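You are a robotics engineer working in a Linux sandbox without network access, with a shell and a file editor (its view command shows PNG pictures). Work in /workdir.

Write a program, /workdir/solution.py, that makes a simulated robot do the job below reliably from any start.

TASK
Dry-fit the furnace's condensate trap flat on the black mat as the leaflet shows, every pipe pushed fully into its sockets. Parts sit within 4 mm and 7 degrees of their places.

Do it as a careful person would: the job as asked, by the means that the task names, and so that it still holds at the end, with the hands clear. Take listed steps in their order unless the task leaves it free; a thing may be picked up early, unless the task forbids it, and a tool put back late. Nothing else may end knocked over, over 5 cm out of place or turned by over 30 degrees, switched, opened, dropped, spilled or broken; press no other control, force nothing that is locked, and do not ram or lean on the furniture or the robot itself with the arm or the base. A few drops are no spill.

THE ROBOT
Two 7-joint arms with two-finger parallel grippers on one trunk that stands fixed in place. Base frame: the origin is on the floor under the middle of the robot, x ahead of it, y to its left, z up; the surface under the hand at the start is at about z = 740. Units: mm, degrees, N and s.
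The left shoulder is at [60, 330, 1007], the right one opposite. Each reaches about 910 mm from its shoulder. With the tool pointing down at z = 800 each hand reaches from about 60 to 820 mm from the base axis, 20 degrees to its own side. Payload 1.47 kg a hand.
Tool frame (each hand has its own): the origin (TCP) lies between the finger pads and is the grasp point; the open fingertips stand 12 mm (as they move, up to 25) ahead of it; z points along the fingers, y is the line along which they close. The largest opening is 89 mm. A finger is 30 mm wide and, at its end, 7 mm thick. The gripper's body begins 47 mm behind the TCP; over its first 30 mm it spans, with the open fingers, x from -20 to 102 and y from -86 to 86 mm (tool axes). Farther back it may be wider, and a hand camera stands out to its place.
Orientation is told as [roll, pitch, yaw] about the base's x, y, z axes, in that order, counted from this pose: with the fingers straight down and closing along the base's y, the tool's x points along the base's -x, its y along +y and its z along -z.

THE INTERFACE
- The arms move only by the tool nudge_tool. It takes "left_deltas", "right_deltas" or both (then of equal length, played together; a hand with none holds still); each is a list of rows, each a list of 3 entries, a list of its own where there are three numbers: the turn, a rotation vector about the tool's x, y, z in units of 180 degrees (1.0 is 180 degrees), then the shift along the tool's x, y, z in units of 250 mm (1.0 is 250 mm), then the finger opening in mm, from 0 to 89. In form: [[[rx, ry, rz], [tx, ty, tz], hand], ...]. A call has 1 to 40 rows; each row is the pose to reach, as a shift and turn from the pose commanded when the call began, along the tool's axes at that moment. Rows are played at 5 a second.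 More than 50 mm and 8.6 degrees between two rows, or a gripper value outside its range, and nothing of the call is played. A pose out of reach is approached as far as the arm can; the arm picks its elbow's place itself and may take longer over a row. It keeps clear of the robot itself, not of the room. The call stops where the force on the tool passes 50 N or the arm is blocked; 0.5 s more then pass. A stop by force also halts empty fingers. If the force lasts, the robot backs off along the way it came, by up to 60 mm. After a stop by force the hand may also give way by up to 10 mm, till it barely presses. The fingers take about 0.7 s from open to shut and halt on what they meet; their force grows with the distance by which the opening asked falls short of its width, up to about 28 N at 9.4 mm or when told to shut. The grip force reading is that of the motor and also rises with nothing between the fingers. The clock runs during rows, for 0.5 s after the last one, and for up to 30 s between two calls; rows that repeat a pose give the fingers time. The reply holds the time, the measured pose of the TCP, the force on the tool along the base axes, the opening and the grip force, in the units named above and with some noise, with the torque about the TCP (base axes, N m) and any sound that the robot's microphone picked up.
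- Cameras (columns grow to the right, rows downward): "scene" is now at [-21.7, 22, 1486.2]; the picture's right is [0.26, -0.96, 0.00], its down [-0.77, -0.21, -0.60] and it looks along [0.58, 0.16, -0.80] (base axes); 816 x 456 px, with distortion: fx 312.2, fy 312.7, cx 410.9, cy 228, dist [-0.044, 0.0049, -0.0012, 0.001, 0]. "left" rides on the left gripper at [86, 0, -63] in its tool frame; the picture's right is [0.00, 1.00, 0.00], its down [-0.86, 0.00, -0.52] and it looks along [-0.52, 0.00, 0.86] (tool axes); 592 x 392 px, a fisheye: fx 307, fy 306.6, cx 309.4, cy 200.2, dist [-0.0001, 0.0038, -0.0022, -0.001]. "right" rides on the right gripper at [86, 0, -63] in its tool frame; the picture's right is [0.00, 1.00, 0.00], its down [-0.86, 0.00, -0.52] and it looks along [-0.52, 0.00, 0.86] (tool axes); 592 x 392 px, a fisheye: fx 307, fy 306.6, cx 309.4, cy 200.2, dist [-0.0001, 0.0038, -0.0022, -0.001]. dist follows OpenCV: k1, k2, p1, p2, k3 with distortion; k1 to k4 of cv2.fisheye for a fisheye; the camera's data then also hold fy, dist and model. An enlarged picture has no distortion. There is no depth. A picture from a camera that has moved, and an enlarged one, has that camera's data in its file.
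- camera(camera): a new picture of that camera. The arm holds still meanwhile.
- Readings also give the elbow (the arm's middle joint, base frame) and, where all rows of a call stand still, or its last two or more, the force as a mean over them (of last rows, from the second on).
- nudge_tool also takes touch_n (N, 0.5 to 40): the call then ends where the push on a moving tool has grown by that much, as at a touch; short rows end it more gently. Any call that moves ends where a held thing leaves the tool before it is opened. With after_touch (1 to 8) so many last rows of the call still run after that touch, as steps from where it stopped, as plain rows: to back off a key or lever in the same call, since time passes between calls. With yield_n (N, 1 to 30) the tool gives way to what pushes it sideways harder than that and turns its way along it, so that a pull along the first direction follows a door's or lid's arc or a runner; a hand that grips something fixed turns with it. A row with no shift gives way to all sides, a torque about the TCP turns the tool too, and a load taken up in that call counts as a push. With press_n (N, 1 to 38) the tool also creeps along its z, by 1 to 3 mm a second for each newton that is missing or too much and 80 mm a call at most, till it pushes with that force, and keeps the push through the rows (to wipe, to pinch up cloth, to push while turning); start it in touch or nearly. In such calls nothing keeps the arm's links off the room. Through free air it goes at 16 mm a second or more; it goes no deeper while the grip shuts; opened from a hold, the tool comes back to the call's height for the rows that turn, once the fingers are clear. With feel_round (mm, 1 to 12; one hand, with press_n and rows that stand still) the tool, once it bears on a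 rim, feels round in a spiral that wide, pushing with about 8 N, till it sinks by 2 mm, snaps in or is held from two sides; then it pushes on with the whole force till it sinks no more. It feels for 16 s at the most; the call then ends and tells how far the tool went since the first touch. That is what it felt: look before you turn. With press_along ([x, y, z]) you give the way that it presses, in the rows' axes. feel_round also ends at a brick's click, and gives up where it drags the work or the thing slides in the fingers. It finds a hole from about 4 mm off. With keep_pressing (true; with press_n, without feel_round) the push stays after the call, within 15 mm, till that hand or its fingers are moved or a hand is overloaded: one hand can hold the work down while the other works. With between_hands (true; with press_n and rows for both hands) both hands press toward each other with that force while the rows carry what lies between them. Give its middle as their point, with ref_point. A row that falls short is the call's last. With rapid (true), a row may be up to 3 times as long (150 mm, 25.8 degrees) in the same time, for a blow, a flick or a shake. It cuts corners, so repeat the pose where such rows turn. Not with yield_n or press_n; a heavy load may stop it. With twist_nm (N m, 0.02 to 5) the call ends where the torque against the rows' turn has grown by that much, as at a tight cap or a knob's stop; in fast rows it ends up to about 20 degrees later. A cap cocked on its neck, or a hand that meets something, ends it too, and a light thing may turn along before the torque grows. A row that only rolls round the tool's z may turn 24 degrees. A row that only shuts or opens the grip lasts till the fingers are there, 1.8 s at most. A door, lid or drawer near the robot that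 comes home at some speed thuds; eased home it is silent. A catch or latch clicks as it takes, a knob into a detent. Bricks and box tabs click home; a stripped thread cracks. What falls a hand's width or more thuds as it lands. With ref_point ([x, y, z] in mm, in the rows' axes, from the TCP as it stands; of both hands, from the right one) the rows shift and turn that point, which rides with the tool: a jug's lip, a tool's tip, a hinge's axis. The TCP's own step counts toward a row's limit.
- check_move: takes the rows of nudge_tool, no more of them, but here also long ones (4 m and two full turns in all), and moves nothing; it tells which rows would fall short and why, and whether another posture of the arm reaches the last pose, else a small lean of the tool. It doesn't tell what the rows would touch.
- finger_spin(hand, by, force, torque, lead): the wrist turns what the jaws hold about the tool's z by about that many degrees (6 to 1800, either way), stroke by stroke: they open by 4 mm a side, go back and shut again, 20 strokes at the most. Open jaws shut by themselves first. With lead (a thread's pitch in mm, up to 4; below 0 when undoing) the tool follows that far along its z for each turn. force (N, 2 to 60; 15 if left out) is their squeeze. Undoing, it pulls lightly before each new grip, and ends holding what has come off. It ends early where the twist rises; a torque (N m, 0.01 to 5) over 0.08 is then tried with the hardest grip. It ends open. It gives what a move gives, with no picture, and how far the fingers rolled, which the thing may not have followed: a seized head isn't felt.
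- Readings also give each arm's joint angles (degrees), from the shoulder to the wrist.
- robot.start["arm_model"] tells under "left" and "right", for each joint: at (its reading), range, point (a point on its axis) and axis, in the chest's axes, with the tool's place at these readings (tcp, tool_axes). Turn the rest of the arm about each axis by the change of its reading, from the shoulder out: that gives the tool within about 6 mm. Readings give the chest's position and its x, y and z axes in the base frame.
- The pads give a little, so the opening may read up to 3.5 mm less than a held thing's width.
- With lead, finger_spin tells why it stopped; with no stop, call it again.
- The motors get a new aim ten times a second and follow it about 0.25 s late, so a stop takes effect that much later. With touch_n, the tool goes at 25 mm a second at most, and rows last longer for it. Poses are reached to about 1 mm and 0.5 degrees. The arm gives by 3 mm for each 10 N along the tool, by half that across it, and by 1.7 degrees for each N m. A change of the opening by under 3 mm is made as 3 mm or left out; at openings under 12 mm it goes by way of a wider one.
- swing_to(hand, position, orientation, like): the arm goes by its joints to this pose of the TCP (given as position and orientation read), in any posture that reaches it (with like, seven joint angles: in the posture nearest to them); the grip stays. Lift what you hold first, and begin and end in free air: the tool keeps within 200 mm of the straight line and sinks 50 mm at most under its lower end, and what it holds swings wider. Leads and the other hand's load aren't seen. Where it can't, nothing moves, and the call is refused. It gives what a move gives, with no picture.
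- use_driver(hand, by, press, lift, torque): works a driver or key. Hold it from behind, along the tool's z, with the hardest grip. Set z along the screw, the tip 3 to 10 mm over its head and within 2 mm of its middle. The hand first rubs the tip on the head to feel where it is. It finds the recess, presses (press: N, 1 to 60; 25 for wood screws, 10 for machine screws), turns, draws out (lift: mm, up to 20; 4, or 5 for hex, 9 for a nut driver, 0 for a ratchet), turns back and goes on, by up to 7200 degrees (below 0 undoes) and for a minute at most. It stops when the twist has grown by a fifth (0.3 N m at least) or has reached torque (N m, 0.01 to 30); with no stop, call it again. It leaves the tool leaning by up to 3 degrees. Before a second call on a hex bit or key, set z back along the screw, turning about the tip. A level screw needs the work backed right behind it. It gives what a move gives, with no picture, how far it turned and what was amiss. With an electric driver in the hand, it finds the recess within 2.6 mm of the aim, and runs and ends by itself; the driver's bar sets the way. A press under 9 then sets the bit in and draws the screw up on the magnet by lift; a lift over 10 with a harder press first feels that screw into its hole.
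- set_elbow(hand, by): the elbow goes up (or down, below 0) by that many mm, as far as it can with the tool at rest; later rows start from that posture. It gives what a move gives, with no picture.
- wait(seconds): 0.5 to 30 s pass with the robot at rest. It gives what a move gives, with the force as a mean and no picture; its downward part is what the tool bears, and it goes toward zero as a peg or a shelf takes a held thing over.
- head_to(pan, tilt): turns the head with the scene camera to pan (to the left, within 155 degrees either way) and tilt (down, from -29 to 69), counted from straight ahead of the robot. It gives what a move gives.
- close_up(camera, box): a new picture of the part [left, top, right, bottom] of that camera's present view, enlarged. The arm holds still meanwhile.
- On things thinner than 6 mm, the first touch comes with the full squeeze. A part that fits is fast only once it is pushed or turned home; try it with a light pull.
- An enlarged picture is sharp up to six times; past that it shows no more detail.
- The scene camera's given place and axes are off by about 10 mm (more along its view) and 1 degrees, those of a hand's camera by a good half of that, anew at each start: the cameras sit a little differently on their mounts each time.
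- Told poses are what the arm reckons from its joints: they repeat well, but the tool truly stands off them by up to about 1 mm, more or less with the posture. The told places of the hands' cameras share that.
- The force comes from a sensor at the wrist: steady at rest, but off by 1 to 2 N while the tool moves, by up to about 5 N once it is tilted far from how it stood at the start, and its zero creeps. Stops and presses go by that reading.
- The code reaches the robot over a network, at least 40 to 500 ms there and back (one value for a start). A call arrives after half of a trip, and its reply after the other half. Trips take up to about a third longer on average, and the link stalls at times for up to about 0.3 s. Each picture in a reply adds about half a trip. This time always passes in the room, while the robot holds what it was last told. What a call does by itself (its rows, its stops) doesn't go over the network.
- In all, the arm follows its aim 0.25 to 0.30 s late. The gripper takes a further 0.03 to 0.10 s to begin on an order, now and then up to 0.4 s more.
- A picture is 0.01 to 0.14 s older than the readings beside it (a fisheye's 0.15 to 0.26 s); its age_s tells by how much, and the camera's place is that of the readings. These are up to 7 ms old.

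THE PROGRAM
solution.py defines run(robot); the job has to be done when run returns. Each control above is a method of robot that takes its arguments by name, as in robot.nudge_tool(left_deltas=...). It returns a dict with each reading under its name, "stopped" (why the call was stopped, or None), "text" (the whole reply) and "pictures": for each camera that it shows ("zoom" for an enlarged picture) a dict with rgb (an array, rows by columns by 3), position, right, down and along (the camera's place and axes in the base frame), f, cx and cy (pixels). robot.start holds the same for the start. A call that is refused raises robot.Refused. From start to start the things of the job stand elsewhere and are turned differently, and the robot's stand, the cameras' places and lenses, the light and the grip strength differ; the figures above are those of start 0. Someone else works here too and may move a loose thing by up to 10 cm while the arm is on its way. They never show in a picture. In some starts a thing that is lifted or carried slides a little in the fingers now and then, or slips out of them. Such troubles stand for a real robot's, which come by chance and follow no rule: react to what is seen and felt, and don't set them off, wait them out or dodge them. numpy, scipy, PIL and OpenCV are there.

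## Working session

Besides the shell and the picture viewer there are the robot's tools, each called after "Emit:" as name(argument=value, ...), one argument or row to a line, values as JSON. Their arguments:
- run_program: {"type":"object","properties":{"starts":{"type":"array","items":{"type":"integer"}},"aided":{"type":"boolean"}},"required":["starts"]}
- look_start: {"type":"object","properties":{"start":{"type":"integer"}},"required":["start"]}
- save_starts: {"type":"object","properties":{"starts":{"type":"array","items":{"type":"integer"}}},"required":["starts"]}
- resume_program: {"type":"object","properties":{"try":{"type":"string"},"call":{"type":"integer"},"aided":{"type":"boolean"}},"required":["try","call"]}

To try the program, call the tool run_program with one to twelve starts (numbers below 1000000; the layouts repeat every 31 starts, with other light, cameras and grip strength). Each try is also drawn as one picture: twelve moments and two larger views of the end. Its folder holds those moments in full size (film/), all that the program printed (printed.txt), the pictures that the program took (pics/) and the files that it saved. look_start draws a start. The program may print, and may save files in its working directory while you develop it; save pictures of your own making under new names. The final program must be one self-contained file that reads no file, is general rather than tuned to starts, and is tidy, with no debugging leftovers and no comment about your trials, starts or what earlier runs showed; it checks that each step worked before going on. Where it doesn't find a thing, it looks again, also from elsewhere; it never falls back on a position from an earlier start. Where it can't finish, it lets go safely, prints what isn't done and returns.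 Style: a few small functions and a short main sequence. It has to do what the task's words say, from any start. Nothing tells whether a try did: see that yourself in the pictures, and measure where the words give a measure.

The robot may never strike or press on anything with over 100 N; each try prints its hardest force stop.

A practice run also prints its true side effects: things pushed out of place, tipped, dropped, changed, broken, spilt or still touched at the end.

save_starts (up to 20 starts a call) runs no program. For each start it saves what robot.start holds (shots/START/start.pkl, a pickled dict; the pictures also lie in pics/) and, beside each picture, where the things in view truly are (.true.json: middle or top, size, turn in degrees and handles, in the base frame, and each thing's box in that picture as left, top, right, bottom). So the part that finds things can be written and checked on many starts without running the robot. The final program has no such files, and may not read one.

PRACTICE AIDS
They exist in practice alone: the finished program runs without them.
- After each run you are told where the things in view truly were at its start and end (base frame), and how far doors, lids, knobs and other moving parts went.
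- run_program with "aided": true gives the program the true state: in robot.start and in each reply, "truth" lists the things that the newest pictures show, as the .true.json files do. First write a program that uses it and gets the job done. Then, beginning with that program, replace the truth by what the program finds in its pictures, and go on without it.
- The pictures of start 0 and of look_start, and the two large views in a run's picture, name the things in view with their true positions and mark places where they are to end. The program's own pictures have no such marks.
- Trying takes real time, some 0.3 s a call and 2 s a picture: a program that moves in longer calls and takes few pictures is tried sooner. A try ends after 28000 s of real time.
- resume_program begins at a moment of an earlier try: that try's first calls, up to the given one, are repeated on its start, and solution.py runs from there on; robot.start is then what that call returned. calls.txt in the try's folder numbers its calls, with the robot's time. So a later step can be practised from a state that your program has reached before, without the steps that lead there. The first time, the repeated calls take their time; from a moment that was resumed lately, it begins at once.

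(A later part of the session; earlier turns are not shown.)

```bash
cd /workdir && cat build.sh && wc -l p_*.py && cat p_job.py
```

```text
#!/bin/sh
cd /workdir; cat p_geom.py p_vision.py p_arm.py p_plan.py p_job.py > solution.py
[ "$1" = dev ] && cat p_dev.py >> solution.py
[ -n "$2" ] && cat "$2" >> solution.py
python3 -m py_compile solution.py && wc -l solution.py
  142 p_arm.py
  108 p_dev.py
  151 p_geom.py
  615 p_job.py
  261 p_plan.py
  264 p_vision.py
 1541 total
# ---------------------------------------------------------------- moving about and looking

CLEAR_Z = 812.0
CLOSE_UP, OVERVIEW = 180.0, 340.0
SURVEY = [((580, 430, 1120), 90, -20), ((580, 230, 1120), 90, -20), ((560, 280, 1080), 0, -15),
          ((580, 370, 1080), -90, -12), ((580, 90, 1120), -90, -20)]


class Cell:
    """The robot's hands, and what is known of the table, the loose parts and the trap."""

    def __init__(self, robot):
        readings = dict(robot.start)
        self.hands = [Hand(robot, readings, name) for name in ("left", "right")]
        self.table = None
        self.trap = None
        self.loose = []
        self.laid = {}  # the part of each step, once it lies in its seat or in front of it
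        self.todo = list(STEPS)
        self.threaded = None  # the step whose fitting has just had its pipe drawn into it

    def home(self):
        """Where the trap is built: as near as leaves room for the first elbow at the mat's edge."""
        return np.array([max(self.table.near_edge + 220, 520), 45, 0])

    def hand_for(self, spot):
        return self.hands[int(spot[1] < 0)]

    def partner(self, hand):
        return self.hands[hand is self.hands[0]]

    def others(self, part):
        return [other for other in [*self.laid.values(), *self.loose] if other is not part]

    def nearest(self, part, reach):
        """The loose part of the same kind that lies nearest to this one, if there is one within reach."""
        def distance(other):
            return np.linalg.norm(other.pose[:2] - part.pose[:2])

        return min((other for other in self.loose if other.kind == part.kind and distance(other) < reach),
                   key=distance, default=None)

    def note(self, views):
        """Bring the list of loose parts up to date with these pictures."""
        laid = list(self.laid.values())
        kept = disjoint([part for part in self.loose if not any(view.holds(part, 30) for view in views)], laid)
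        seen = [part for view in views for part in detect(view, laid) if self.table.on_mat(part) > 4]
        self.loose = kept + disjoint(seen, laid + kept)

    def forget(self, step):
        """Take a step, and those that build on it, as not done."""
        self.laid.pop(step, None)
        self.todo = [other for other in STEPS if other == step or other in self.todo]
        for other in STEPS:
            if host_of(other) == step:
                self.forget(other)


def rise(hand):
    if hand.pose()[2] < CLEAR_Z - 6:
        hand.move(raised(hand.pose(), CLEAR_Z - hand.pose()[2]), step=25)


def travel(cell, hand, goal, **options):
    """Go to a pose above the parts, round the leaflet if it is in the way."""
    rise(hand)
    start = hand.pose()
    for limit in (np.inf, *range(800, 399, -50)):
        route = [start, *(np.r_[min(pose[0], limit), pose[1:]] for pose in (start, goal)), goal]
        if all(cell.table.headroom(pose) > 4 for pose in hand.between(*route[1:3], 20)[:-1]):
            break
    stops = [pose for before, pose in zip(route, route[1:]) if not np.array_equal(before, pose)]
    hand.move(*stops or [goal], **options)


def beside(cell, hand, pose):
    """A pose to this hand's side of another, where it can turn without touching the other hand."""
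    poses = [pose + (back, 120 * hand.side, 30, 0, 0) for back in (0, -40)]
    return min(poses, key=lambda pose: cell.table.strain(hand, pose))


def withdraw(cell, hand):
    rise(hand)
    if np.linalg.norm(hand.read("position") - cell.partner(hand).read("position")) < 340:
        hand.move(beside(cell, hand, hand.pose()))


def park(cell, hand):
    if np.linalg.norm(hand.read("position") - hand.rest[:3]) > 20:
        withdraw(cell, hand)
        travel(cell, hand, hand.rest)
        hand.unwind()


def lower(hand, pose):
    """Come down on a pose from above, slowly enough to stop at anything in the way."""
    hand.move(pose, touch_n=12)
    if hand.read("position")[2] - pose[2] > 3:
        raise Trouble(f"the {hand.name} hand met something on its way down")
    hand.trim(pose)


def take(cell, hand, pose, width):
    travel(cell, hand, raised(pose, LIFT), opening=min(width + 12, 89))
    lower(hand, pose)
    hand.source = pose
    hand.set_opening(width - 12)
    if not hand.holds(width):
        raise Trouble(f"the {hand.name} hand did not get a grip")


def release(hand):
    hand.set_opening(min(hand.read("opening") + 13, 89))


def look(cell, hand, spot, heading, height=CLOSE_UP, aside=25.0, swings=range(-165, 181, 15)):
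    """A picture of a spot, from the camera's heading or the nearest to it that the arm can manage."""
    def option(swing, lean, pull):
        eye = spot + aside * unit(heading + swing) + pull * unit(bearing(hand.shoulder[:2] - spot))
        pose = camera_pose(np.r_[eye, AXIS_Z + height], heading + swing, lean)
        return abs(swing) / 3 + abs(lean + 15) + 1.5 * pull + cell.table.strain(hand, pose), pose

    cost, pose = min((option(*choice) for choice in product(swings, (-15, -5, -25), (0, 35, 70))),
                     key=lambda way: way[0])
    if np.isinf(cost):
        raise Trouble(f"the {hand.name} hand cannot get a view")
    park(cell, cell.partner(hand))
    travel(cell, hand, pose, settle=5, opening=89)
    return hand.picture()


def overview(hand):
    views = []
    for (x, y, z), heading, lean in SURVEY:
        hand.move(camera_pose((x, y * hand.side, z), heading * hand.side, lean), settle=5, opening=89)
        views.append(hand.picture())
    hand.move(hand.rest)
    hand.unwind()
    return views


def survey(cell):
    """Map the table and the parts, and find how each hand's camera sits."""
    for hand in cell.hands:
        hand.unwind()
        hand.move(hand.rest)
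    views = {hand: overview(hand) for hand in cell.hands}
    for hand in cell.hands:
        hand.mounting = calibrate(views[hand])
    every = [view for own in views.values() for view in own]
    cell.table = Table(every)
    cell.note(every)
    for hand in cell.hands:
        mark = min(cell.loose, key=lambda part: np.linalg.norm(part.pose[:2] - (500, 250 * hand.side)))
        views[hand] += [look(cell, hand, mark.pose[:2], heading) for heading in (90, 0, -90)]
        hand.mounting = calibrate(views[hand])


def examine(cell, hand, part, heading):
    """The part as it lies now, seen from close by."""
    for _ in range(3):
        cell.note([look(cell, hand, part.pose[:2], heading)])
        if seen := cell.nearest(part, 40):
            if seen.pitch:
                raise Trouble(f"the {part.kind} does not lie flat")
            return orient_cap(cell, hand, seen) if part.kind == "cap" else seen
        cell.note([look(cell, hand, part.pose[:2], heading, OVERVIEW)])
        if not cell.nearest(part, 250):
            break
        part = cell.nearest(part, 250)
    raise Trouble(f"the {part.kind} is not where it was")


def orient_cap(cell, hand, cap):
    """The cap's outline is much the same either way round, so look into one of its ends."""
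    view = look(cell, hand, cap.pose[:2], cap.pose[2], 160, aside=125, swings=(0, 180, 20, -20, 160, 200))
    seen = refine(view, cap, cell.others(cap))
    mouth_faces_camera = (view.eye[:2] - cap.pose[:2]) @ unit(cap.pose[2]) < 0
    if faces_open_end(view, seen) != mouth_faces_camera:
        cap.pose[2] += 180
    return cap


# ---------------------------------------------------------------- fetching

def confirm(cell, hand, part, pose):
    """A last look, from just above the grip, that a part still lies where it was seen."""
    travel(cell, hand, raised(pose, LIFT), opening=89, settle=5)
    seen = refine(hand.picture(), part, cell.others(part))
    if seen.support < 0.5 or np.linalg.norm(seen.pose[:2] - part.pose[:2]) > 5:
        raise Trouble(f"the {part.kind} has moved")


def carry(cell, part, way):
    hand = way.hand
    park(cell, cell.partner(hand))
    stops = detour(cell.table, way, cell.table.room(cell.others(part))), raised(way.place, LIFT)
    confirm(cell, hand, part, way.pick)
    take(cell, hand, way.pick, way.width)
    hand.move(raised(way.pick, LIFT), step=20)
    for stop in stops:
        travel(cell, hand, stop, step=35)
    lower(hand, raised(way.place, 0.5))
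    if not hand.holds(way.width):
        raise Trouble(f"the {part.kind} slipped out")
    part.pose, part.pitch = way.goal.copy(), 0
    release(hand)
    hand.move(raised(way.place, LIFT), step=25)


def shove(cell, part):
    """Push a part that leaves the fingers no room out into the open."""
    table, room = cell.table, cell.table.room(cell.others(part))
    body = np.vstack(part.pieces())[:, :2]

    def stroke(hand, way, side):
        rear = body.mean(0) + (np.min((body - body.mean(0)) @ unit(way)) - 22) * unit(way)
        start, end = (low_pose(rear + reach * unit(way), AXIS_Z, way + side, 0, 0) for reach in (0, 55))
        after = [body + reach * unit(way) for reach in (10, 25, 45)]
        free = room(finger_points(start, 0)).min() > 2 and table.read(table.from_edge, after[-1]).min() > 30
        gain = sum(min(room(points).min(), 30) for points in after) if free else -np.inf
        return table.strain(hand, start) + table.strain(hand, end) + 5 * (side % 180 == 0) - 3 * gain, hand, start, end

    cost, hand, start, end = min((stroke(*choice) for choice in product(cell.hands, range(0, 360, 15), range(0, 360, 90))),
                                 key=lambda way: way[0])
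    if np.isinf(cost):
        raise Trouble(f"no way to move the {part.kind}")
    park(cell, cell.partner(hand))
    travel(cell, hand, raised(start, LIFT), opening=0)
    lower(hand, start)
    hand.move(end, step=4)
    part.pose[:2] += 0.8 * (end - start)[:2]


def level(cell, spot):
    """Look closely at a spot, and lay flat the part that is tipped up there."""
    for _ in range(6):
        cell.note([look(cell, cell.hand_for(spot), spot, 0)])
        part = next((part for part in cell.loose if part.pitch and np.linalg.norm(part.pose[:2] - spot) < 60), None)
        if not part:
            return
        if way := righting(cell.table, cell.hands, part, cell.table.room(cell.others(part))):
            carry(cell, part, way)
            park(cell, way.hand)
        else:
            shove(cell, part)
        spot = part.pose[:2]


def search(cell):
    """Look over the whole mat again, and see that every loose part lies flat."""
    for hand in cell.hands:
        park(cell, hand)
    cell.note([view for hand in cell.hands for view in overview(hand)])
    for spot in [part.pose[:2] for part in cell.loose if part.pitch]:
        level(cell, spot)


def route(cell, part, goals):
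    """How to carry the part: to a goal if possible, else to a stop on the way to one."""
    table, room = cell.table, cell.table.room(cell.others(part))
    stops = (stop for goal in goals[:1]
             for stop in islice(free_poses(table, part, room, (part.pose[:2] + 2 * goal[:2]) / 3), 300)
             if carries(table, cell.hands, part.at(stop), goal, room))
    return next((way for pose in chain(goals, stops) for way in carries(table, cell.hands, part, pose, room)), None)


def bring(cell, part, goals):
    """Lay the part at one of these poses."""
    for _ in range(5):
        way = route(cell, part, goals)
        part = examine(cell, way.hand if way else cell.hand_for(part.pose), part, way.pick[3] if way else 0)
        if way := route(cell, part, goals):
            carry(cell, part, way)
            if any(way.goal is goal for goal in goals):
                return part
        else:
            shove(cell, part)
    raise Trouble(f"the {part.kind} did not get to its place")


def lane(trap, step):
    """Points that cover the space which a step needs for its part and the fingers."""
    rear = ends(step)[0] - STAGING_GAP - 30
    front = np.subtract(step.backstop, step.place[:2]) @ unit(step.push) + 55
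    points = grid(np.array([rear, -55]), (int((front - rear) / 5), 23), 5).reshape(-1, 2)
    return transform(line_of(seated(trap, step), step), points)


def in_the_way(cell, step):
    points = lane(cell.trap, step)
    return [part for part in cell.loose if cell.table.room([part])(points).min() < 2]


def set_aside(cell, part):
    """Lay a part where none of the steps needs the space."""
    lanes = np.vstack([lane(cell.trap, step) for step in STEPS])
    room = cell.table.room(cell.others(part))
    poses = (pose for pose in free_poses(cell.table, part, room, part.pose[:2])
             if np.linalg.norm(lanes - pose[:2], axis=1).min() > 75)
    bring(cell, part, list(islice(poses, 20)))


def stage(cell, step, gap):
    """Clear the step's lane and lay its part there, this far in front of its seat."""
    goal = seated(cell.trap, step, gap).pose
    if all(part.kind != step.kind for part in cell.loose):
        search(cell)
    for _ in range(8):
        blocking = in_the_way(cell, step)
        stock = [part for part in cell.loose if part.kind == step.kind]
        if not stock:
            raise Trouble(f"the {step.kind} is not to be seen")
        part = min(stock, key=lambda part: (part.support < 0.8, part not in blocking,
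                                            np.linalg.norm(part.pose[:2] - goal[:2])))
        blocking = [other for other in blocking if other is not part]
        if not blocking:
            return bring(cell, part, [goal])
        set_aside(cell, blocking[0])
    raise Trouble(f"no room for the {step.kind}")


# ---------------------------------------------------------------- measuring the trap

def trap_motion(cell, view):
    """How the joined parts have moved as a whole: a little, or else to anywhere in the picture."""
    joined, staged = ([part for part in cell.laid.values() if part.fitted == state] for state in (True, False))
    near = fit(view, joined, staged, wide=True)
    if near.support > 0.3:
        return near.motion
    shape = [transform(invert(cell.trap), piece) for part in joined for piece in part.pieces()]
    for pose in matches(top_view(view), shape, np.arange(0, 360, 6)) if len(joined) > 1 else ():
        rough = compose(pose, invert(cell.trap))
        far = fit(view, [part.at(compose(rough, part.pose)) for part in joined], wide=True)
        if far.support > 0.7:
            return compose(far.motion, rough)
    return np.zeros(3)


def built_on(cell, step):
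    return any(host_of(other) == step for other in cell.laid)


def enclosed(cell, step):
    """Whether the step's part is a pipe that has a fitting at its other end too."""
    return is_pipe(step) and built_on(cell, step)


def anchor_of(step):
    """The fitting from which the step's pipe, or the pipe that takes its fitting, sets out."""
    host = host_of(step) or step
    return host_of(host) if is_pipe(host) else host


def anchored(cell, step):
    """The trap's frame, shifted to where the step's anchor was seen."""
    anchor = anchor_of(step)
    return cell.trap + (cell.laid[anchor].pose - seated(cell.trap, anchor).pose) * (1, 1, 0)


def locate(cell, view, step, reach):
    """A step's part in a picture: where it last lay, or up to so far out along the line of its socket."""
    trap, others = anchored(cell, step), [part for other, part in cell.laid.items() if other != step]
    gaps = [0] if enclosed(cell, step) else range(0, reach + 1, 7)
    pitches = KINDS[step.kind].pitches[:1 if cell.laid[step].fitted else None]
    part = max(*(refine(view, replace(cell.laid[step], pitch=pitch), others, not is_pipe(step)) for pitch in pitches),
               *(refine(view, seated(trap, step, gap), others) for gap in gaps), key=lambda part: part.merit)
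    if enclosed(cell, step):
        part.pose[:2] += offset(trap, step, part)[0] * unit(trap[2] + step.push)
    part.fitted = offset(trap, step, part)[0] < SOCKET_DEPTH - 4
    return part


def best_frame(cell, steps):
    """The pose of the trap that suits the parts of these steps best."""
    def misfit(trap):
        return np.ravel([offset(trap, step, cell.laid[step]) * (1, 1, 0.5) for step in steps])

    return least_squares(misfit, cell.trap, loss="soft_l1").x


def measure(cell, view, current=None):
    """Find the trap as a whole, then each of its parts that is in view."""
    motion = trap_motion(cell, view)
    cell.trap = compose(motion, cell.trap)
    cell.laid = {step: cell.laid[step].at(compose(motion, cell.laid[step].pose)) for step in STEPS if step in cell.laid}
    for step, last in list(cell.laid.items()):
        if view.slant(last.pose[:2]) < 38 and view.shows(last.pose[:2]):
            part = locate(cell, view, step, 42 if step == current else 14)
            if part.support > 0.5 and (np.abs(offset(cell.trap, step, part)) < (48, 25, 15)).all():
                cell.laid[step] = part
            elif view.holds(last, 38) and not built_on(cell, step):
                cell.forget(step)
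                raise Trouble(f"the {step.kind} was not where it had been")
    settled = [step for step, part in cell.laid.items() if part.fitted and step != current and not enclosed(cell, step)]
    cell.trap = best_frame(cell, settled or STEPS[:1])
    cell.note([view])


def inspect_trap(cell, hand, heading, current=None):
    measure(cell, look(cell, hand, transform(cell.trap, TRAP_MIDDLE), heading, OVERVIEW), current)


def inspect_joint(cell, joint):
    """Look with the pusher's camera; how far the step's part is out of its seat, aside and turned."""
    step = joint.step
    rear = ends(step)[0] - STAGING_GAP
    front = np.linalg.norm(np.subtract(step.place, anchor_of(step).place)[:2]) + 25
    middle, height = on_line(cell.trap, step, (rear + front) / 2), max(CLOSE_UP, 1.15 * (front - rear))
    measure(cell, look(cell, joint.pusher, middle, joint.heading(cell.trap), height), step)
    return offset(anchored(cell, step), step, cell.laid[step])


def faults(cell):
    """Look at the whole trap; for the tee and for each run's last part, how much setting it right would gain."""
    inspect_trap(cell, cell.hands[0], 0)
    steps = [step for step in STEPS if not enclosed(cell, step)]
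    by_tee = frame_of(cell.laid[STEPS[0]], STEPS[0])
    gains = {STEPS[0]: max(np.hypot(*offset(by_tee, step, cell.laid[step])[:2]) for step in steps) - 1}
    for end in RUN_ENDS:
        line = invert(line_of(seated(cell.trap, end), end))
        shifts = [transform(line, [cell.laid[step].pose[:2], seated(cell.trap, step).pose[:2]]) for step in steps]
        along = [seen[0] - place[0] for seen, place in shifts if abs(place[1]) < 1]
        _, aside, spin = offset(cell.trap, end, cell.laid[end])
        gains[end] = max(np.ptp(along), *np.abs(along), abs(aside), abs(spin) / 2)
    return gains


# ---------------------------------------------------------------- joining

SQUEEZE_N = 2.5
DRAW = 10.0
BACK_OFF = 14.0


def glide(hand, goal):
    """Slide what the hand holds a short way, in which nothing should resist it."""
    start = hand.pose()
    hand.move(goal, step=1.5, settle=1)
    if np.linalg.norm(hand.read("position") - goal[:3]) > 3.5:
        hand.move(start, step=3)
        raise Trouble(f"what the {hand.name} hand holds has caught")


def set_down(cell, joint, part, goal, rise=0.0):
    """Grip a fitting and shift it to a pose nearby, raised a little on the way."""
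    hand = joint.pusher
    take(cell, hand, joint.grip(part), 2 * FITTING_R)
    hand.move(raised(joint.grip(part), rise))
    glide(hand, raised(joint.grip(goal), rise))
    hand.move(joint.grip(goal), settle=2)
    hand.trim(joint.grip(goal))
    release(hand)


def thread(cell, joint):
    """Start a fitting on its pipe: stand it at the sagging end, then lift the pipe and draw it in."""
    step, hand, host = joint.step, joint.pusher, host_of(joint.step)
    fitting, pipe = cell.laid[step], cell.laid[host]
    line = frame_of(pipe, host)
    confirm(cell, hand, fitting, joint.grip(fitting))
    cell.laid[step], cell.threaded = seated(line, step, SOCKET_DEPTH + 1), None
    set_down(cell, joint, fitting, cell.laid[step], rise=3)
    take(cell, hand, joint.pinch(pipe), 2 * PIPE_R)
    level = joint.pinch(pipe, level=True)
    hand.move(level, settle=2)
    hand.trim(level)
    glide(hand, shifted(level, -DRAW * unit(line[2] + step.push)))
    cell.threaded = step
    release(hand)


def back_up(cell, joint):
    """Set the holder's fingers behind the far end of the run; they stand apart at the tee's open socket."""
    hand, clear = joint.holder, joint.backing(cell.trap, BACK_OFF)
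    opening = 14 if joint.step.backstop == STEPS[1].backstop else 0
    travel(cell, hand, beside(cell, hand, raised(clear, LIFT)), opening=opening)
    hand.move(raised(clear, LIFT), settle=2)
    lower(hand, clear)
    hand.move(joint.backing(cell.trap, 2), step=3, settle=2)


def aim(cell, joint, trap, gap):
    """The pusher's pose that holds its part at the socket's height, this far in front of the seat."""
    part = cell.laid[joint.step]
    return raised(joint.grip(part.at(seated(trap, joint.step, gap).pose)), AXIS_Z - part.height())


def enter(cell, joint):
    """Bring a pipe's end into its socket."""
    step, host = joint.step, host_of(joint.step)
    mouth = on_line(cell.trap, step, ends(step)[1] - SOCKET_DEPTH)
    seen = transform(compose(frame_of(cell.laid[host], host), invert(cell.trap)), mouth)
    start, goal = (aim(cell, joint, cell.trap + np.r_[seen - mouth, 0], gap) for gap in (STAGING_GAP - 3, 10))
    joint.pusher.move(start, step=4, settle=2)
    joint.pusher.trim(start)
    glide(joint.pusher, goal)


def squeeze(joint, way):
    """Press the run together with the holder, till the pusher feels it."""
    unloaded = joint.pusher.read("wrist_force")[:2]
    for _ in range(8):
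        joint.holder.shift(np.r_[-2 * way, 0], settle=2)
        if (unloaded - joint.pusher.read("wrist_force")[:2]) @ way > SQUEEZE_N:
            return


def push_home(cell, joint):
    """Grip the step's part and slide it to the stop, while the other hand backs the trap."""
    step, pusher, holder, part = joint.step, joint.pusher, joint.holder, cell.laid[joint.step]
    if not part.fitted:
        confirm(cell, pusher, part, joint.grip(part))
    take(cell, pusher, joint.grip(part), 2 * KINDS[step.kind].radius)
    back_up(cell, joint)
    cell.threaded = None
    if is_pipe(step) and not part.fitted:
        enter(cell, joint)
    glide(pusher, aim(cell, joint, cell.trap, 0))
    pusher.trim(aim(cell, joint, cell.trap, 0))
    squeeze(joint, unit(cell.trap[2] + step.push))
    holder.move(joint.backing(cell.trap, BACK_OFF), step=3, settle=2)
    release(pusher)
    cell.laid[step] = seated(cell.trap, step)
    park(cell, holder)


def lay_first(cell, step):
    """Lay the grey tee where the trap is to be built."""
    cell.trap = cell.home()
    tee = examine(cell, cell.hands[0], stage(cell, step, 0), 90)
    if (np.abs(offset(cell.trap, step, tee)) > (6, 8, 3)).any():
        raise Trouble("the grey tee did not stay where it was laid")
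    cell.loose.remove(tee)
    cell.trap = frame_of(tee, step)
    cell.laid[step] = seated(cell.trap, step)


def join(cell, step):
    """Fit a step's part, if it is not in yet, and see that it sits."""
    joint = plan_joint(cell.table, cell.hands, cell.trap, step)
    if step not in cell.laid:
        if not is_pipe(step):
            join(cell, host_of(step))
        cell.laid[step] = stage(cell, step, STAGING_GAP)
        cell.loose.remove(cell.laid[step])
    for _ in range(8):
        gap, _, spin = inspect_joint(cell, joint)
        if gap < 2.2 and abs(spin) < 5:
            return
        if cell.laid[step].pitch:
            cell.forget(step)
            raise Trouble(f"the {step.kind} has tipped")
        if is_pipe(step) or gap < SOCKET_DEPTH - 2.5 + DRAW * (cell.threaded == step):
            push_home(cell, joint)
        else:
            thread(cell, joint)
        inspect_trap(cell, joint.pusher, joint.heading(cell.trap), step)
    raise Trouble(f"the {step.kind} does not go fully home")


def true_up(cell):
    """Set the tee straight, or push a run together again, for as long as that is worth it."""
    for _ in range(10):
        step, gain = max(faults(cell).items(), key=lambda entry: entry[1])
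        if gain < 2:
            return
        joint = plan_joint(cell.table, cell.hands, cell.trap, step if host_of(step) else STEPS[1])._replace(step=step)
        inspect_joint(cell, joint)
        if host_of(step):
            push_home(cell, joint)
        else:
            set_down(cell, joint, cell.laid[step], seated(cell.trap, step))
    if max(faults(cell).values()) > 4:
        raise Trouble("not every part sits true")


def let_go(cell):
    """Put back whatever is carried, open both hands and take them away."""
    for hand in cell.hands:
        if hand.read("gripper_force") > 8 and hand.read("opening") > 20 and hand.pose()[2] > hand.source[2] + 8:
            travel(cell, hand, raised(hand.source, LIFT), step=35)
            hand.move(hand.source, touch_n=6)
        if 0 < hand.opening < 89:
            release(hand)
    for hand in cell.hands:
        park(cell, hand)


def build(cell):
    """Do the steps that are left, in the leaflet's order."""
    while cell.todo:
        step = cell.todo[0]
        (join if host_of(step) else lay_first)(cell, step)
        cell.todo.remove(step)
    true_up(cell)


def run(robot):
    cell = Cell(robot)
    for _ in range(15):
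        try:
            if cell.table:
                let_go(cell)
                search(cell)
            else:
                survey(cell)
            build(cell)
            break
        except (Trouble, robot.Refused) as trouble:
            setback = str(trouble)
    else:
        print(f"Not done: {setback}. Still to fit: {', '.join(step.kind for step in cell.todo) or 'nothing'}.")
    with suppress(Trouble, robot.Refused):
        let_go(cell)
```

```bash
cd /workdir && cat p_geom.py p_vision.py
```

```text
"""Dry-fit the condensate trap on the mat, in the order of the leaflet's steps.

Every part is first laid on the mat in front of its socket and measured there. One hand then
slides it in to the stop while the other backs the trap, and a picture tells whether it sits.
Lengths are in mm and angles in degrees. A pose on the mat is an array (x, y, yaw).
"""
from collections import namedtuple
from contextlib import suppress
from dataclasses import dataclass, replace
from functools import cache
from itertools import chain, islice, product

import cv2
import numpy as np
from scipy.ndimage import distance_transform_edt, gaussian_filter1d, map_coordinates
from scipy.optimize import least_squares
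from scipy.spatial.transform import Rotation

MAT_Z = 740.0
PIPE_R, FITTING_R = 13.0, 16.6
AXIS_Z = MAT_Z + FITTING_R
SOCKET_DEPTH = 19.0


# ---------------------------------------------------------------- geometry

def wrap(angle):
    return (angle + 180) % 360 - 180


def unit(angle):
    return np.array([np.cos(np.radians(angle)), np.sin(np.radians(angle))])


def bearing(vector):
    return np.degrees(np.arctan2(vector[1], vector[0]))


def turn(axes, angles):
    return Rotation.from_euler(axes, angles, degrees=True).as_matrix()


def frame(position, axes=np.eye(3)):
    pose = np.eye(4)
    pose[:3, :3], pose[:3, 3] = axes, position
    return pose


def transform(pose, points):
    """Points given relative to a pose on the mat, in the base frame; heights are kept."""
    points = np.array(points, float)
    points[..., :2] = pose[:2] + points[..., :2] @ np.array([unit(pose[2]), unit(pose[2] + 90)])
    return points


def compose(pose, local):
    return transform(pose, local) + (0, 0, pose[2])


def invert(pose):
    return compose(np.array([0, 0, -pose[2]]), (-pose[0], -pose[1], 0))


# ---------------------------------------------------------------- the parts

def ring(centre, direction, radius):
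    angles = np.linspace(0, 2 * np.pi, 40, endpoint=False)
    across = np.outer(np.cos(angles), unit(direction + 90))
    return np.c_[np.array(centre) + radius * across, radius * np.sin(angles)]


def tube(direction, *stations):
    """A convex body of revolution, from (distance along its axis, radius) pairs."""
    return np.vstack([ring(at * unit(direction), direction, radius) for at, radius in stations])


def barrel(direction, start, end, radius=FITTING_R):
    return tube(direction, (start, radius), (end, radius))


# pieces: convex bodies about the axis; twin: the turn after which it looks the same;
# grips, for carrying: (x, y, direction in which the fingers close, width);
# handle: how far ahead of its origin the part is gripped while it is pushed home;
# pitches: the angles, front end down, at which it can come to rest, about an axis in the direction hinge
Kind = namedtuple("Kind", "pieces radius colour twin grips handle pitches hinge", defaults=[(0,), 90])


def pipe(length, colour):
    spots = sorted({0, length / 2 - 20, 20 - length / 2}, key=abs)
    return Kind([barrel(0, -length / 2, length / 2, PIPE_R)], PIPE_R, colour, 180,
                [(x, 0, 90, 26) for x in spots] + [(0, 0, 0, length)] * (length < 70), -12)


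def tee(colour):
    return Kind([barrel(90, -36, 36), barrel(0, 0, 36)], FITTING_R, colour, 360,
                [(9.7, 0, 0, 52.6), (0, 0, 90, 72)], -36)


def elbow():
    bend = [ring(10 - 10 * unit(a), a + 90, 16) for a in range(0, 91, 15)]
    bend = np.vstack(bend + [ring((17, 0), 0, 16), ring((0, 17), 90, 16)])
    return Kind([bend, barrel(0, 17, 36), barrel(90, 17, 36)], FITTING_R, "white", 360,
                [(35, 0, 90, 33), (0, 35, 0, 33)], 35, (0, -61), 135)


def end_fitting(pieces, colour, pitches):
    """A cap, adapter or barb: its mouth is at x = -12."""
    length = max(piece[:, 0].max() for piece in pieces) + 12
    return Kind(pieces, FITTING_R, colour, 360, [(0, 0, 90, 33), (length / 2 - 12, 0, 0, length)], 0, pitches)


KINDS = {
    "grey tee": tee("grey"),
    "white tee": tee("white"),
    "elbow": elbow(),
    "long pipe": pipe(130, "red"),
    "medium pipe": pipe(90, "blue"),
    "short pipe": pipe(60, "white"),
    "cap": end_fitting([tube(0, (-12, FITTING_R), (9.3, FITTING_R), (12, 13.5))], "white", (0, 90)),
    "adapter": end_fitting([barrel(0, -12, 15.5), barrel(0, 15, 33, 12.8)], "white", (0, -90)),
    "barb": end_fitting([barrel(0, -12, 12), tube(0, (11, 8), (30, 8), (36, 7))], "orange", (0, 20, -90)),
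}


@cache
def resting(kind, pitch):
    """The pieces of a part that rests at this pitch, and the height of its origin."""
    tipping = Rotation.from_rotvec(np.r_[pitch * unit(KINDS[kind].hinge), 0], degrees=True)
    pieces = [tipping.apply(piece) for piece in KINDS[kind].pieces]
    return pieces, MAT_Z - np.vstack(pieces)[:, 2].min()


@dataclass(eq=False)
class Part:
    kind: str
    pose: np.ndarray
    fitted: bool = False
    pitch: int = 0
    support: float = 0.0
    merit: float = 0.0

    def height(self):
        return AXIS_Z if self.fitted else resting(self.kind, self.pitch)[1]

    def pieces(self):
        return [transform(self.pose, piece) + (0, 0, self.height()) for piece in resting(self.kind, self.pitch)[0]]

    def at(self, pose):
        return Part(self.kind, np.array(pose, float), self.fitted, self.pitch)


# ---------------------------------------------------------------- seeing

class View:
    """A picture of a hand camera, with the camera's pose corrected by a mounting error."""

    def __init__(self, picture, mounting=np.zeros(6)):
        self.picture = picture
        self.rgb = cv2.GaussianBlur(picture["rgb"].astype(np.float32), (0, 0), 0.6)
        self.light = 0.5 * (self.rgb.max(axis=2) + self.rgb.mean(axis=2))
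        self.mount(mounting)

    def mount(self, error):
        told = np.column_stack([self.picture[key] for key in ("right", "down", "along")])
        self.eye = self.picture["position"] + told @ error[:3]
        self.axes = told @ Rotation.from_rotvec(error[3:], degrees=True).as_matrix()

    def pixels(self, xy, z):
        ray = (np.concatenate([xy, np.full_like(xy[..., :1], z)], -1) - self.eye) @ self.axes
        radial = np.hypot(ray[..., 0], ray[..., 1]) + 1e-9
        angle = np.arctan2(radial, ray[..., 2])
        scale = angle * np.polyval([*self.picture["dist"][3::-1], 1], angle ** 2) / radial
        return (self.picture["cx"] + self.picture["f"] * scale * ray[..., 0],
                self.picture["cy"] + self.picture["fy"] * scale * ray[..., 1])

    def sample(self, image, xy, z=AXIS_Z):
        col, row = self.pixels(xy, z)
        return cv2.remap(image, col.astype(np.float32), row.astype(np.float32), cv2.INTER_LINEAR)

    def shows(self, xy, z=AXIS_Z):
        """Whether points lie in the picture, clear of its dark corners and the open fingers."""
        col, row = self.pixels(xy, z)
        rows, cols = self.light.shape
        aside, below = np.abs(col - self.picture["cx"]), row - self.picture["cy"]
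        fingers = (below > 45) & (aside > 92) & (aside < 135 + below) | (below > 150)
        return ((col > 3) & (col < cols - 4) & (row > 3) & (row < rows - 4)
                & (np.hypot(aside, below) < 300) & ~fingers)

    def flatten(self, points, z=AXIS_Z):
        """Where the rays through the points meet the level z."""
        scale = (z - self.eye[2]) / (points[..., 2:] - self.eye[2])
        return self.eye[:2] + (points[..., :2] - self.eye[:2]) * scale

    def slant(self, xy):
        return np.degrees(np.arctan2(np.linalg.norm(xy - self.eye[:2], axis=-1), self.eye[2] - AXIS_Z))

    def holds(self, part, slant):
        """Whether the picture shows the whole part, from no more than this slant."""
        return self.slant(part.pose[:2]) < slant and self.shows(self.flatten(np.vstack(part.pieces()))).all()


def hull(view, piece):
    """The corners of a convex piece's outline, and the outward normal of each side."""
    flat = view.flatten(piece)
    order = cv2.convexHull(flat.astype(np.float32), returnPoints=False)[:, 0]
    corners = flat[order]
    sides = np.roll(corners, -1, 0) - corners
    lengths = np.linalg.norm(sides, axis=1) + 1e-9
    return corners, sides[:, ::-1] * (1, -1) / lengths[:, None], lengths


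def outline(view, parts, others=()):
    """Points, 2 mm apart, and normals of the parts' joint outline where it shows against the mat."""
    own = [hull(view, piece) for part in parts for piece in part.pieces()]
    hulls = own + [hull(view, piece) for part in others for piece in part.pieces()]
    points, normals, source = [], [], []
    for index, (corners, side_normals, lengths) in enumerate(own):
        ends = np.r_[0, np.cumsum(lengths)]
        along = np.arange(1, ends[-1], 2.0)
        closed = np.vstack([corners, corners[:1]])
        points.append(np.column_stack([np.interp(along, ends, axis) for axis in closed.T]))
        normals.append(side_normals[np.searchsorted(ends, along) - 1])
        source.append(np.full(len(along), index))
    points, normals, source = map(np.concatenate, (points, normals, source))
    probes = points + 1.5 * normals
    keep = view.shows(probes)
    for index, (corners, side_normals, _) in enumerate(hulls):
        outside = (probes @ side_normals.T - np.sum(corners * side_normals, 1)).max(axis=1) > 0
        keep &= outside | (source == index)
    return points[keep], normals[keep]


def edges(view, points, normals, reach):
    """The offset along each normal to the nearest clear drop in brightness, and its contrast."""
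    offsets = np.arange(-reach - 1, reach + 1.01, 0.25)
    profile = view.sample(view.light, points[:, None] + offsets[:, None] * normals[:, None])
    drop = -gaussian_filter1d(profile, 1.5, axis=1, order=1) * 4
    merit = np.sqrt(np.maximum(drop, 0)) * np.exp(-0.35 * (offsets / reach) ** 2)
    peaks = (drop[:, 1:-1] >= drop[:, :-2]) & (drop[:, 1:-1] > drop[:, 2:])
    best = 1 + np.argmax(merit[:, 1:-1] * peaks, axis=1)
    before, at, after = (drop[np.arange(len(best)), best + k] for k in (-1, 0, 1))
    shift = np.clip(0.5 * (before - after) / np.minimum(before - 2 * at + after, -1e-6), -0.5, 0.5)
    pixel = np.linalg.norm(np.r_[points.mean(0), AXIS_Z] - view.eye) / view.picture["f"]
    contrast = at * peaks.any(axis=1) * pixel / np.median(profile[:, -1] + 5)
    return offsets[best] + 0.25 * shift, contrast


Fit = namedtuple("Fit", "motion support merit")


def fit(view, parts, others=(), wide=False):
    """The motion on the mat that lays the parts' outline, as one body, on the picture's edges.

    support is the share of the outline that then lies on an edge; merit grows with the length of
    that share, and falls with the rest and with a misfit in size.
    """
    motion = np.zeros(3)
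    for reach in (12,) * wide + (8, 5, 3, 2, 1.5):
        points, normals = outline(view, [part.at(compose(motion, part.pose)) for part in parts], others)
        if len(points) < 20:
            return Fit(motion, 0.0, 0.0)
        offsets, contrast = edges(view, points, normals, reach)
        centre = points.mean(0)
        arm = points - centre
        design = np.c_[normals, (arm[:, 0] * normals[:, 1] - arm[:, 1] * normals[:, 0]) / 30, np.ones(len(arm))]
        step = np.zeros(4)
        for scale in (reach, reach / 2, reach / 4, reach / 4):
            weight = np.clip(contrast / 0.1, 0, 1) / (1 + ((offsets - design @ step) / scale) ** 2)
            step = np.linalg.solve(design.T * weight @ design + np.diag([0.2, 0.2, 0.2, 8]),
                                   design.T * weight @ offsets)
        about_centre = compose(np.r_[centre + step[:2], np.degrees(step[2] / 30)], np.r_[-centre, 0])
        motion = compose(about_centre, motion)
    support = np.mean((np.abs(offsets - design @ step) < 1.0) & (contrast > 0.03))
    return Fit(motion, support, 2 * len(points) * (3 * support - 2 - step[3] ** 2 / 2) + 30)


def colour_of(view, part):
    """The colour of a part's top at its middle, where the pipes have their bands."""
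    def top(x, y):
        spots = transform(part.pose, [(x + dx, y + dy, 0) for dx in (-2, 0, 2) for dy in (-3, 0, 3)])
        spots[:, 2] = part.height() + KINDS[part.kind].radius
        return np.median(view.sample(view.rgb, view.flatten(spots)[None])[0], axis=0)

    around = part.pose[:2] + np.array([r * unit(a) for r in (50, 65) for a in range(0, 360, 10)])
    mat = view.sample(view.rgb, around[None])[0][view.shows(around)]
    red, green, blue = top(*((4, 4) if part.kind == "elbow" else (0, 0))) / np.percentile(mat, 40, axis=0)
    if blue > 1.5 * red:
        return "blue"
    if red > 1.6 * blue:
        return "orange" if green > 1.3 * blue else "red"
    return "white" if green > 3.0 else "grey"


def footprint(pieces, origin, shape, cell):
    """The pieces seen from straight above, on a grid whose rows run along x."""
    image = np.zeros(shape, np.uint8)
    for piece in pieces:
        corners = np.round((piece[:, 1::-1] - origin[::-1]) / cell * 8).astype(np.int32)
        cv2.fillConvexPoly(image, cv2.convexHull(corners), 1, shift=3)
    return image


def grid(origin, shape, cell):
    return origin + cell * np.stack(np.indices(shape), -1)


def top_view(view, cell=2.5):
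    """A grid on the mat under the camera, and how clearly each cell is lighter than the mat."""
    half = int(1.1 * (view.eye[2] - AXIS_Z) / cell)
    xy = grid(view.eye[:2] - half * cell, (2 * half, 2 * half), cell)
    shown = view.shows(xy)
    light = view.sample(view.light, xy)
    level = np.percentile(light[shown], 30)
    mat = np.where(shown, np.minimum(light, 1.5 * level), level) * 100 / level
    mat = cv2.medianBlur(mat.astype(np.uint8), 45) * level / 100
    return xy, (np.clip((light / mat - 1.1) / 0.25, 0, 1) * shown).astype(np.float32)


def matches(top, pieces, yaws, cell=2.5):
    """Rough poses at which a shape lies on what is lighter than the mat."""
    xy, lighter = top
    half = int((np.linalg.norm(np.vstack(pieces)[:, :2], axis=1).max() + 12) / cell)
    scores = []
    for yaw in yaws:
        turned = [transform(np.array([0, 0, yaw]), piece) for piece in pieces]
        body = footprint(turned, np.full(2, -half * cell), (2 * half + 1,) * 2, cell)
        away = distance_transform_edt(1 - body) * cell
        border = (away > 2) & (away < 9)
        scores.append(cv2.filter2D(lighter, -1, body / body.sum() - border / border.sum()))
    best, which = np.max(scores, axis=0), np.argmax(scores, axis=0)
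    peaks = np.argwhere((best > 0.36) & (best == cv2.dilate(best, np.ones((11, 11)))))
    return [np.r_[xy[row, col], yaws[which[row, col]]] for row, col in peaks]


def overlap(first, second):
    if np.linalg.norm(first.pose[:2] - second.pose[:2]) > 130:
        return False
    origin = first.pose[:2] - 80
    one, other = (footprint(part.pieces(), origin, (80, 80), 2) for part in (first, second))
    return np.sum(one & other) * 4 > 160


def disjoint(parts, taken=()):
    """Those of the parts, best first, that lie neither on a better one nor on a taken one."""
    chosen = []
    for part in sorted(parts, key=lambda part: -part.merit):
        if not any(overlap(part, other) for other in [*taken, *chosen]):
            chosen.append(part)
    return chosen


def refine(view, part, others=(), wide=False):
    """The part laid on the picture's edges."""
    motion, support, merit = fit(view, [part], others, wide)
    return replace(part, pose=compose(motion, part.pose), support=support, merit=merit)


def recognised(view, part):
    """Whether a picture bears a part out. A white one that does not lie flat shows its bore, which is grey."""
    if part.support < 0.62 or not view.holds(part, 37):
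        return False
    seen, colour = colour_of(view, part), KINDS[part.kind].colour
    return seen == colour or bool(part.pitch) and (seen, colour) == ("grey", "white")


def detect(view, known=()):
    """The loose parts that a picture shows whole."""
    top, found = top_view(view), []
    for name, kind in KINDS.items():
        for pitch in kind.pitches:
            upright = abs(pitch) == 90
            spins = {"cap": (0, 45, 90, 135), "adapter": (0, 180)}.get(name, (0,))[:1 if upright else None]
            for pose in matches(top, resting(name, pitch)[0], np.arange(0, 1 if upright else kind.twin, 15)):
                if view.slant(pose[:2]) < 39 and disjoint([Part(name, pose)], known):
                    found += [refine(view, Part(name, pose + (0, 0, spin), pitch=pitch), known) for spin in spins]
    return disjoint([part for part in found if recognised(view, part)])


def faces_open_end(view, cap):
    """Whether the cap's end toward the camera is its mouth: a bore is lit below and dark above."""
    end = 12 * np.sign((view.eye[:2] - cap.pose[:2]) @ unit(cap.pose[2]))

    def brightness(heights):
        spots = transform(cap.pose, [(end, y, AXIS_Z + z) for y in (-4, 0, 4) for z in heights])
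        return np.median(view.sample(view.light, view.flatten(spots)[None]))

    return brightness((-10, -8, -6)) > brightness((2, 4, 6))


def calibrate(views):
    """The camera's mounting error that makes the views agree on where the parts are."""
    seen = [(view, part) for view in views for part in detect(view) if part.support > 0.85]
    rays = [(np.r_[part.pose[:2], part.height()] - view.eye) @ view.axes for view, part in seen]
    kinds = np.array([part.kind for _, part in seen])
    alike = np.triu(kinds[:, None] == kinds, 1)

    def offsets(error):
        for view in views:
            view.mount(error)
        spots = np.array([view.flatten(view.eye + view.axes @ ray, part.height())
                          for (view, part), ray in zip(seen, rays)]).reshape(-1, 2)
        return spots[:, None] - spots

    def misfit(error, pairs, scale):
        apart = offsets(error)[pairs].ravel()
        return np.r_[apart / (1 + (apart / scale) ** 2) ** 0.25, 0.6 * error / (5, 5, 8, 0.5, 0.5, 0.5)]

    error = np.zeros(6)
    for gate, scale in ((45, 3), (12, 1), (3, 0.7)):
        pairs = alike & (np.linalg.norm(offsets(error), axis=2) < gate)
        error = least_squares(misfit, error, args=(pairs, scale)).x
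    offsets(error)
    return error
```

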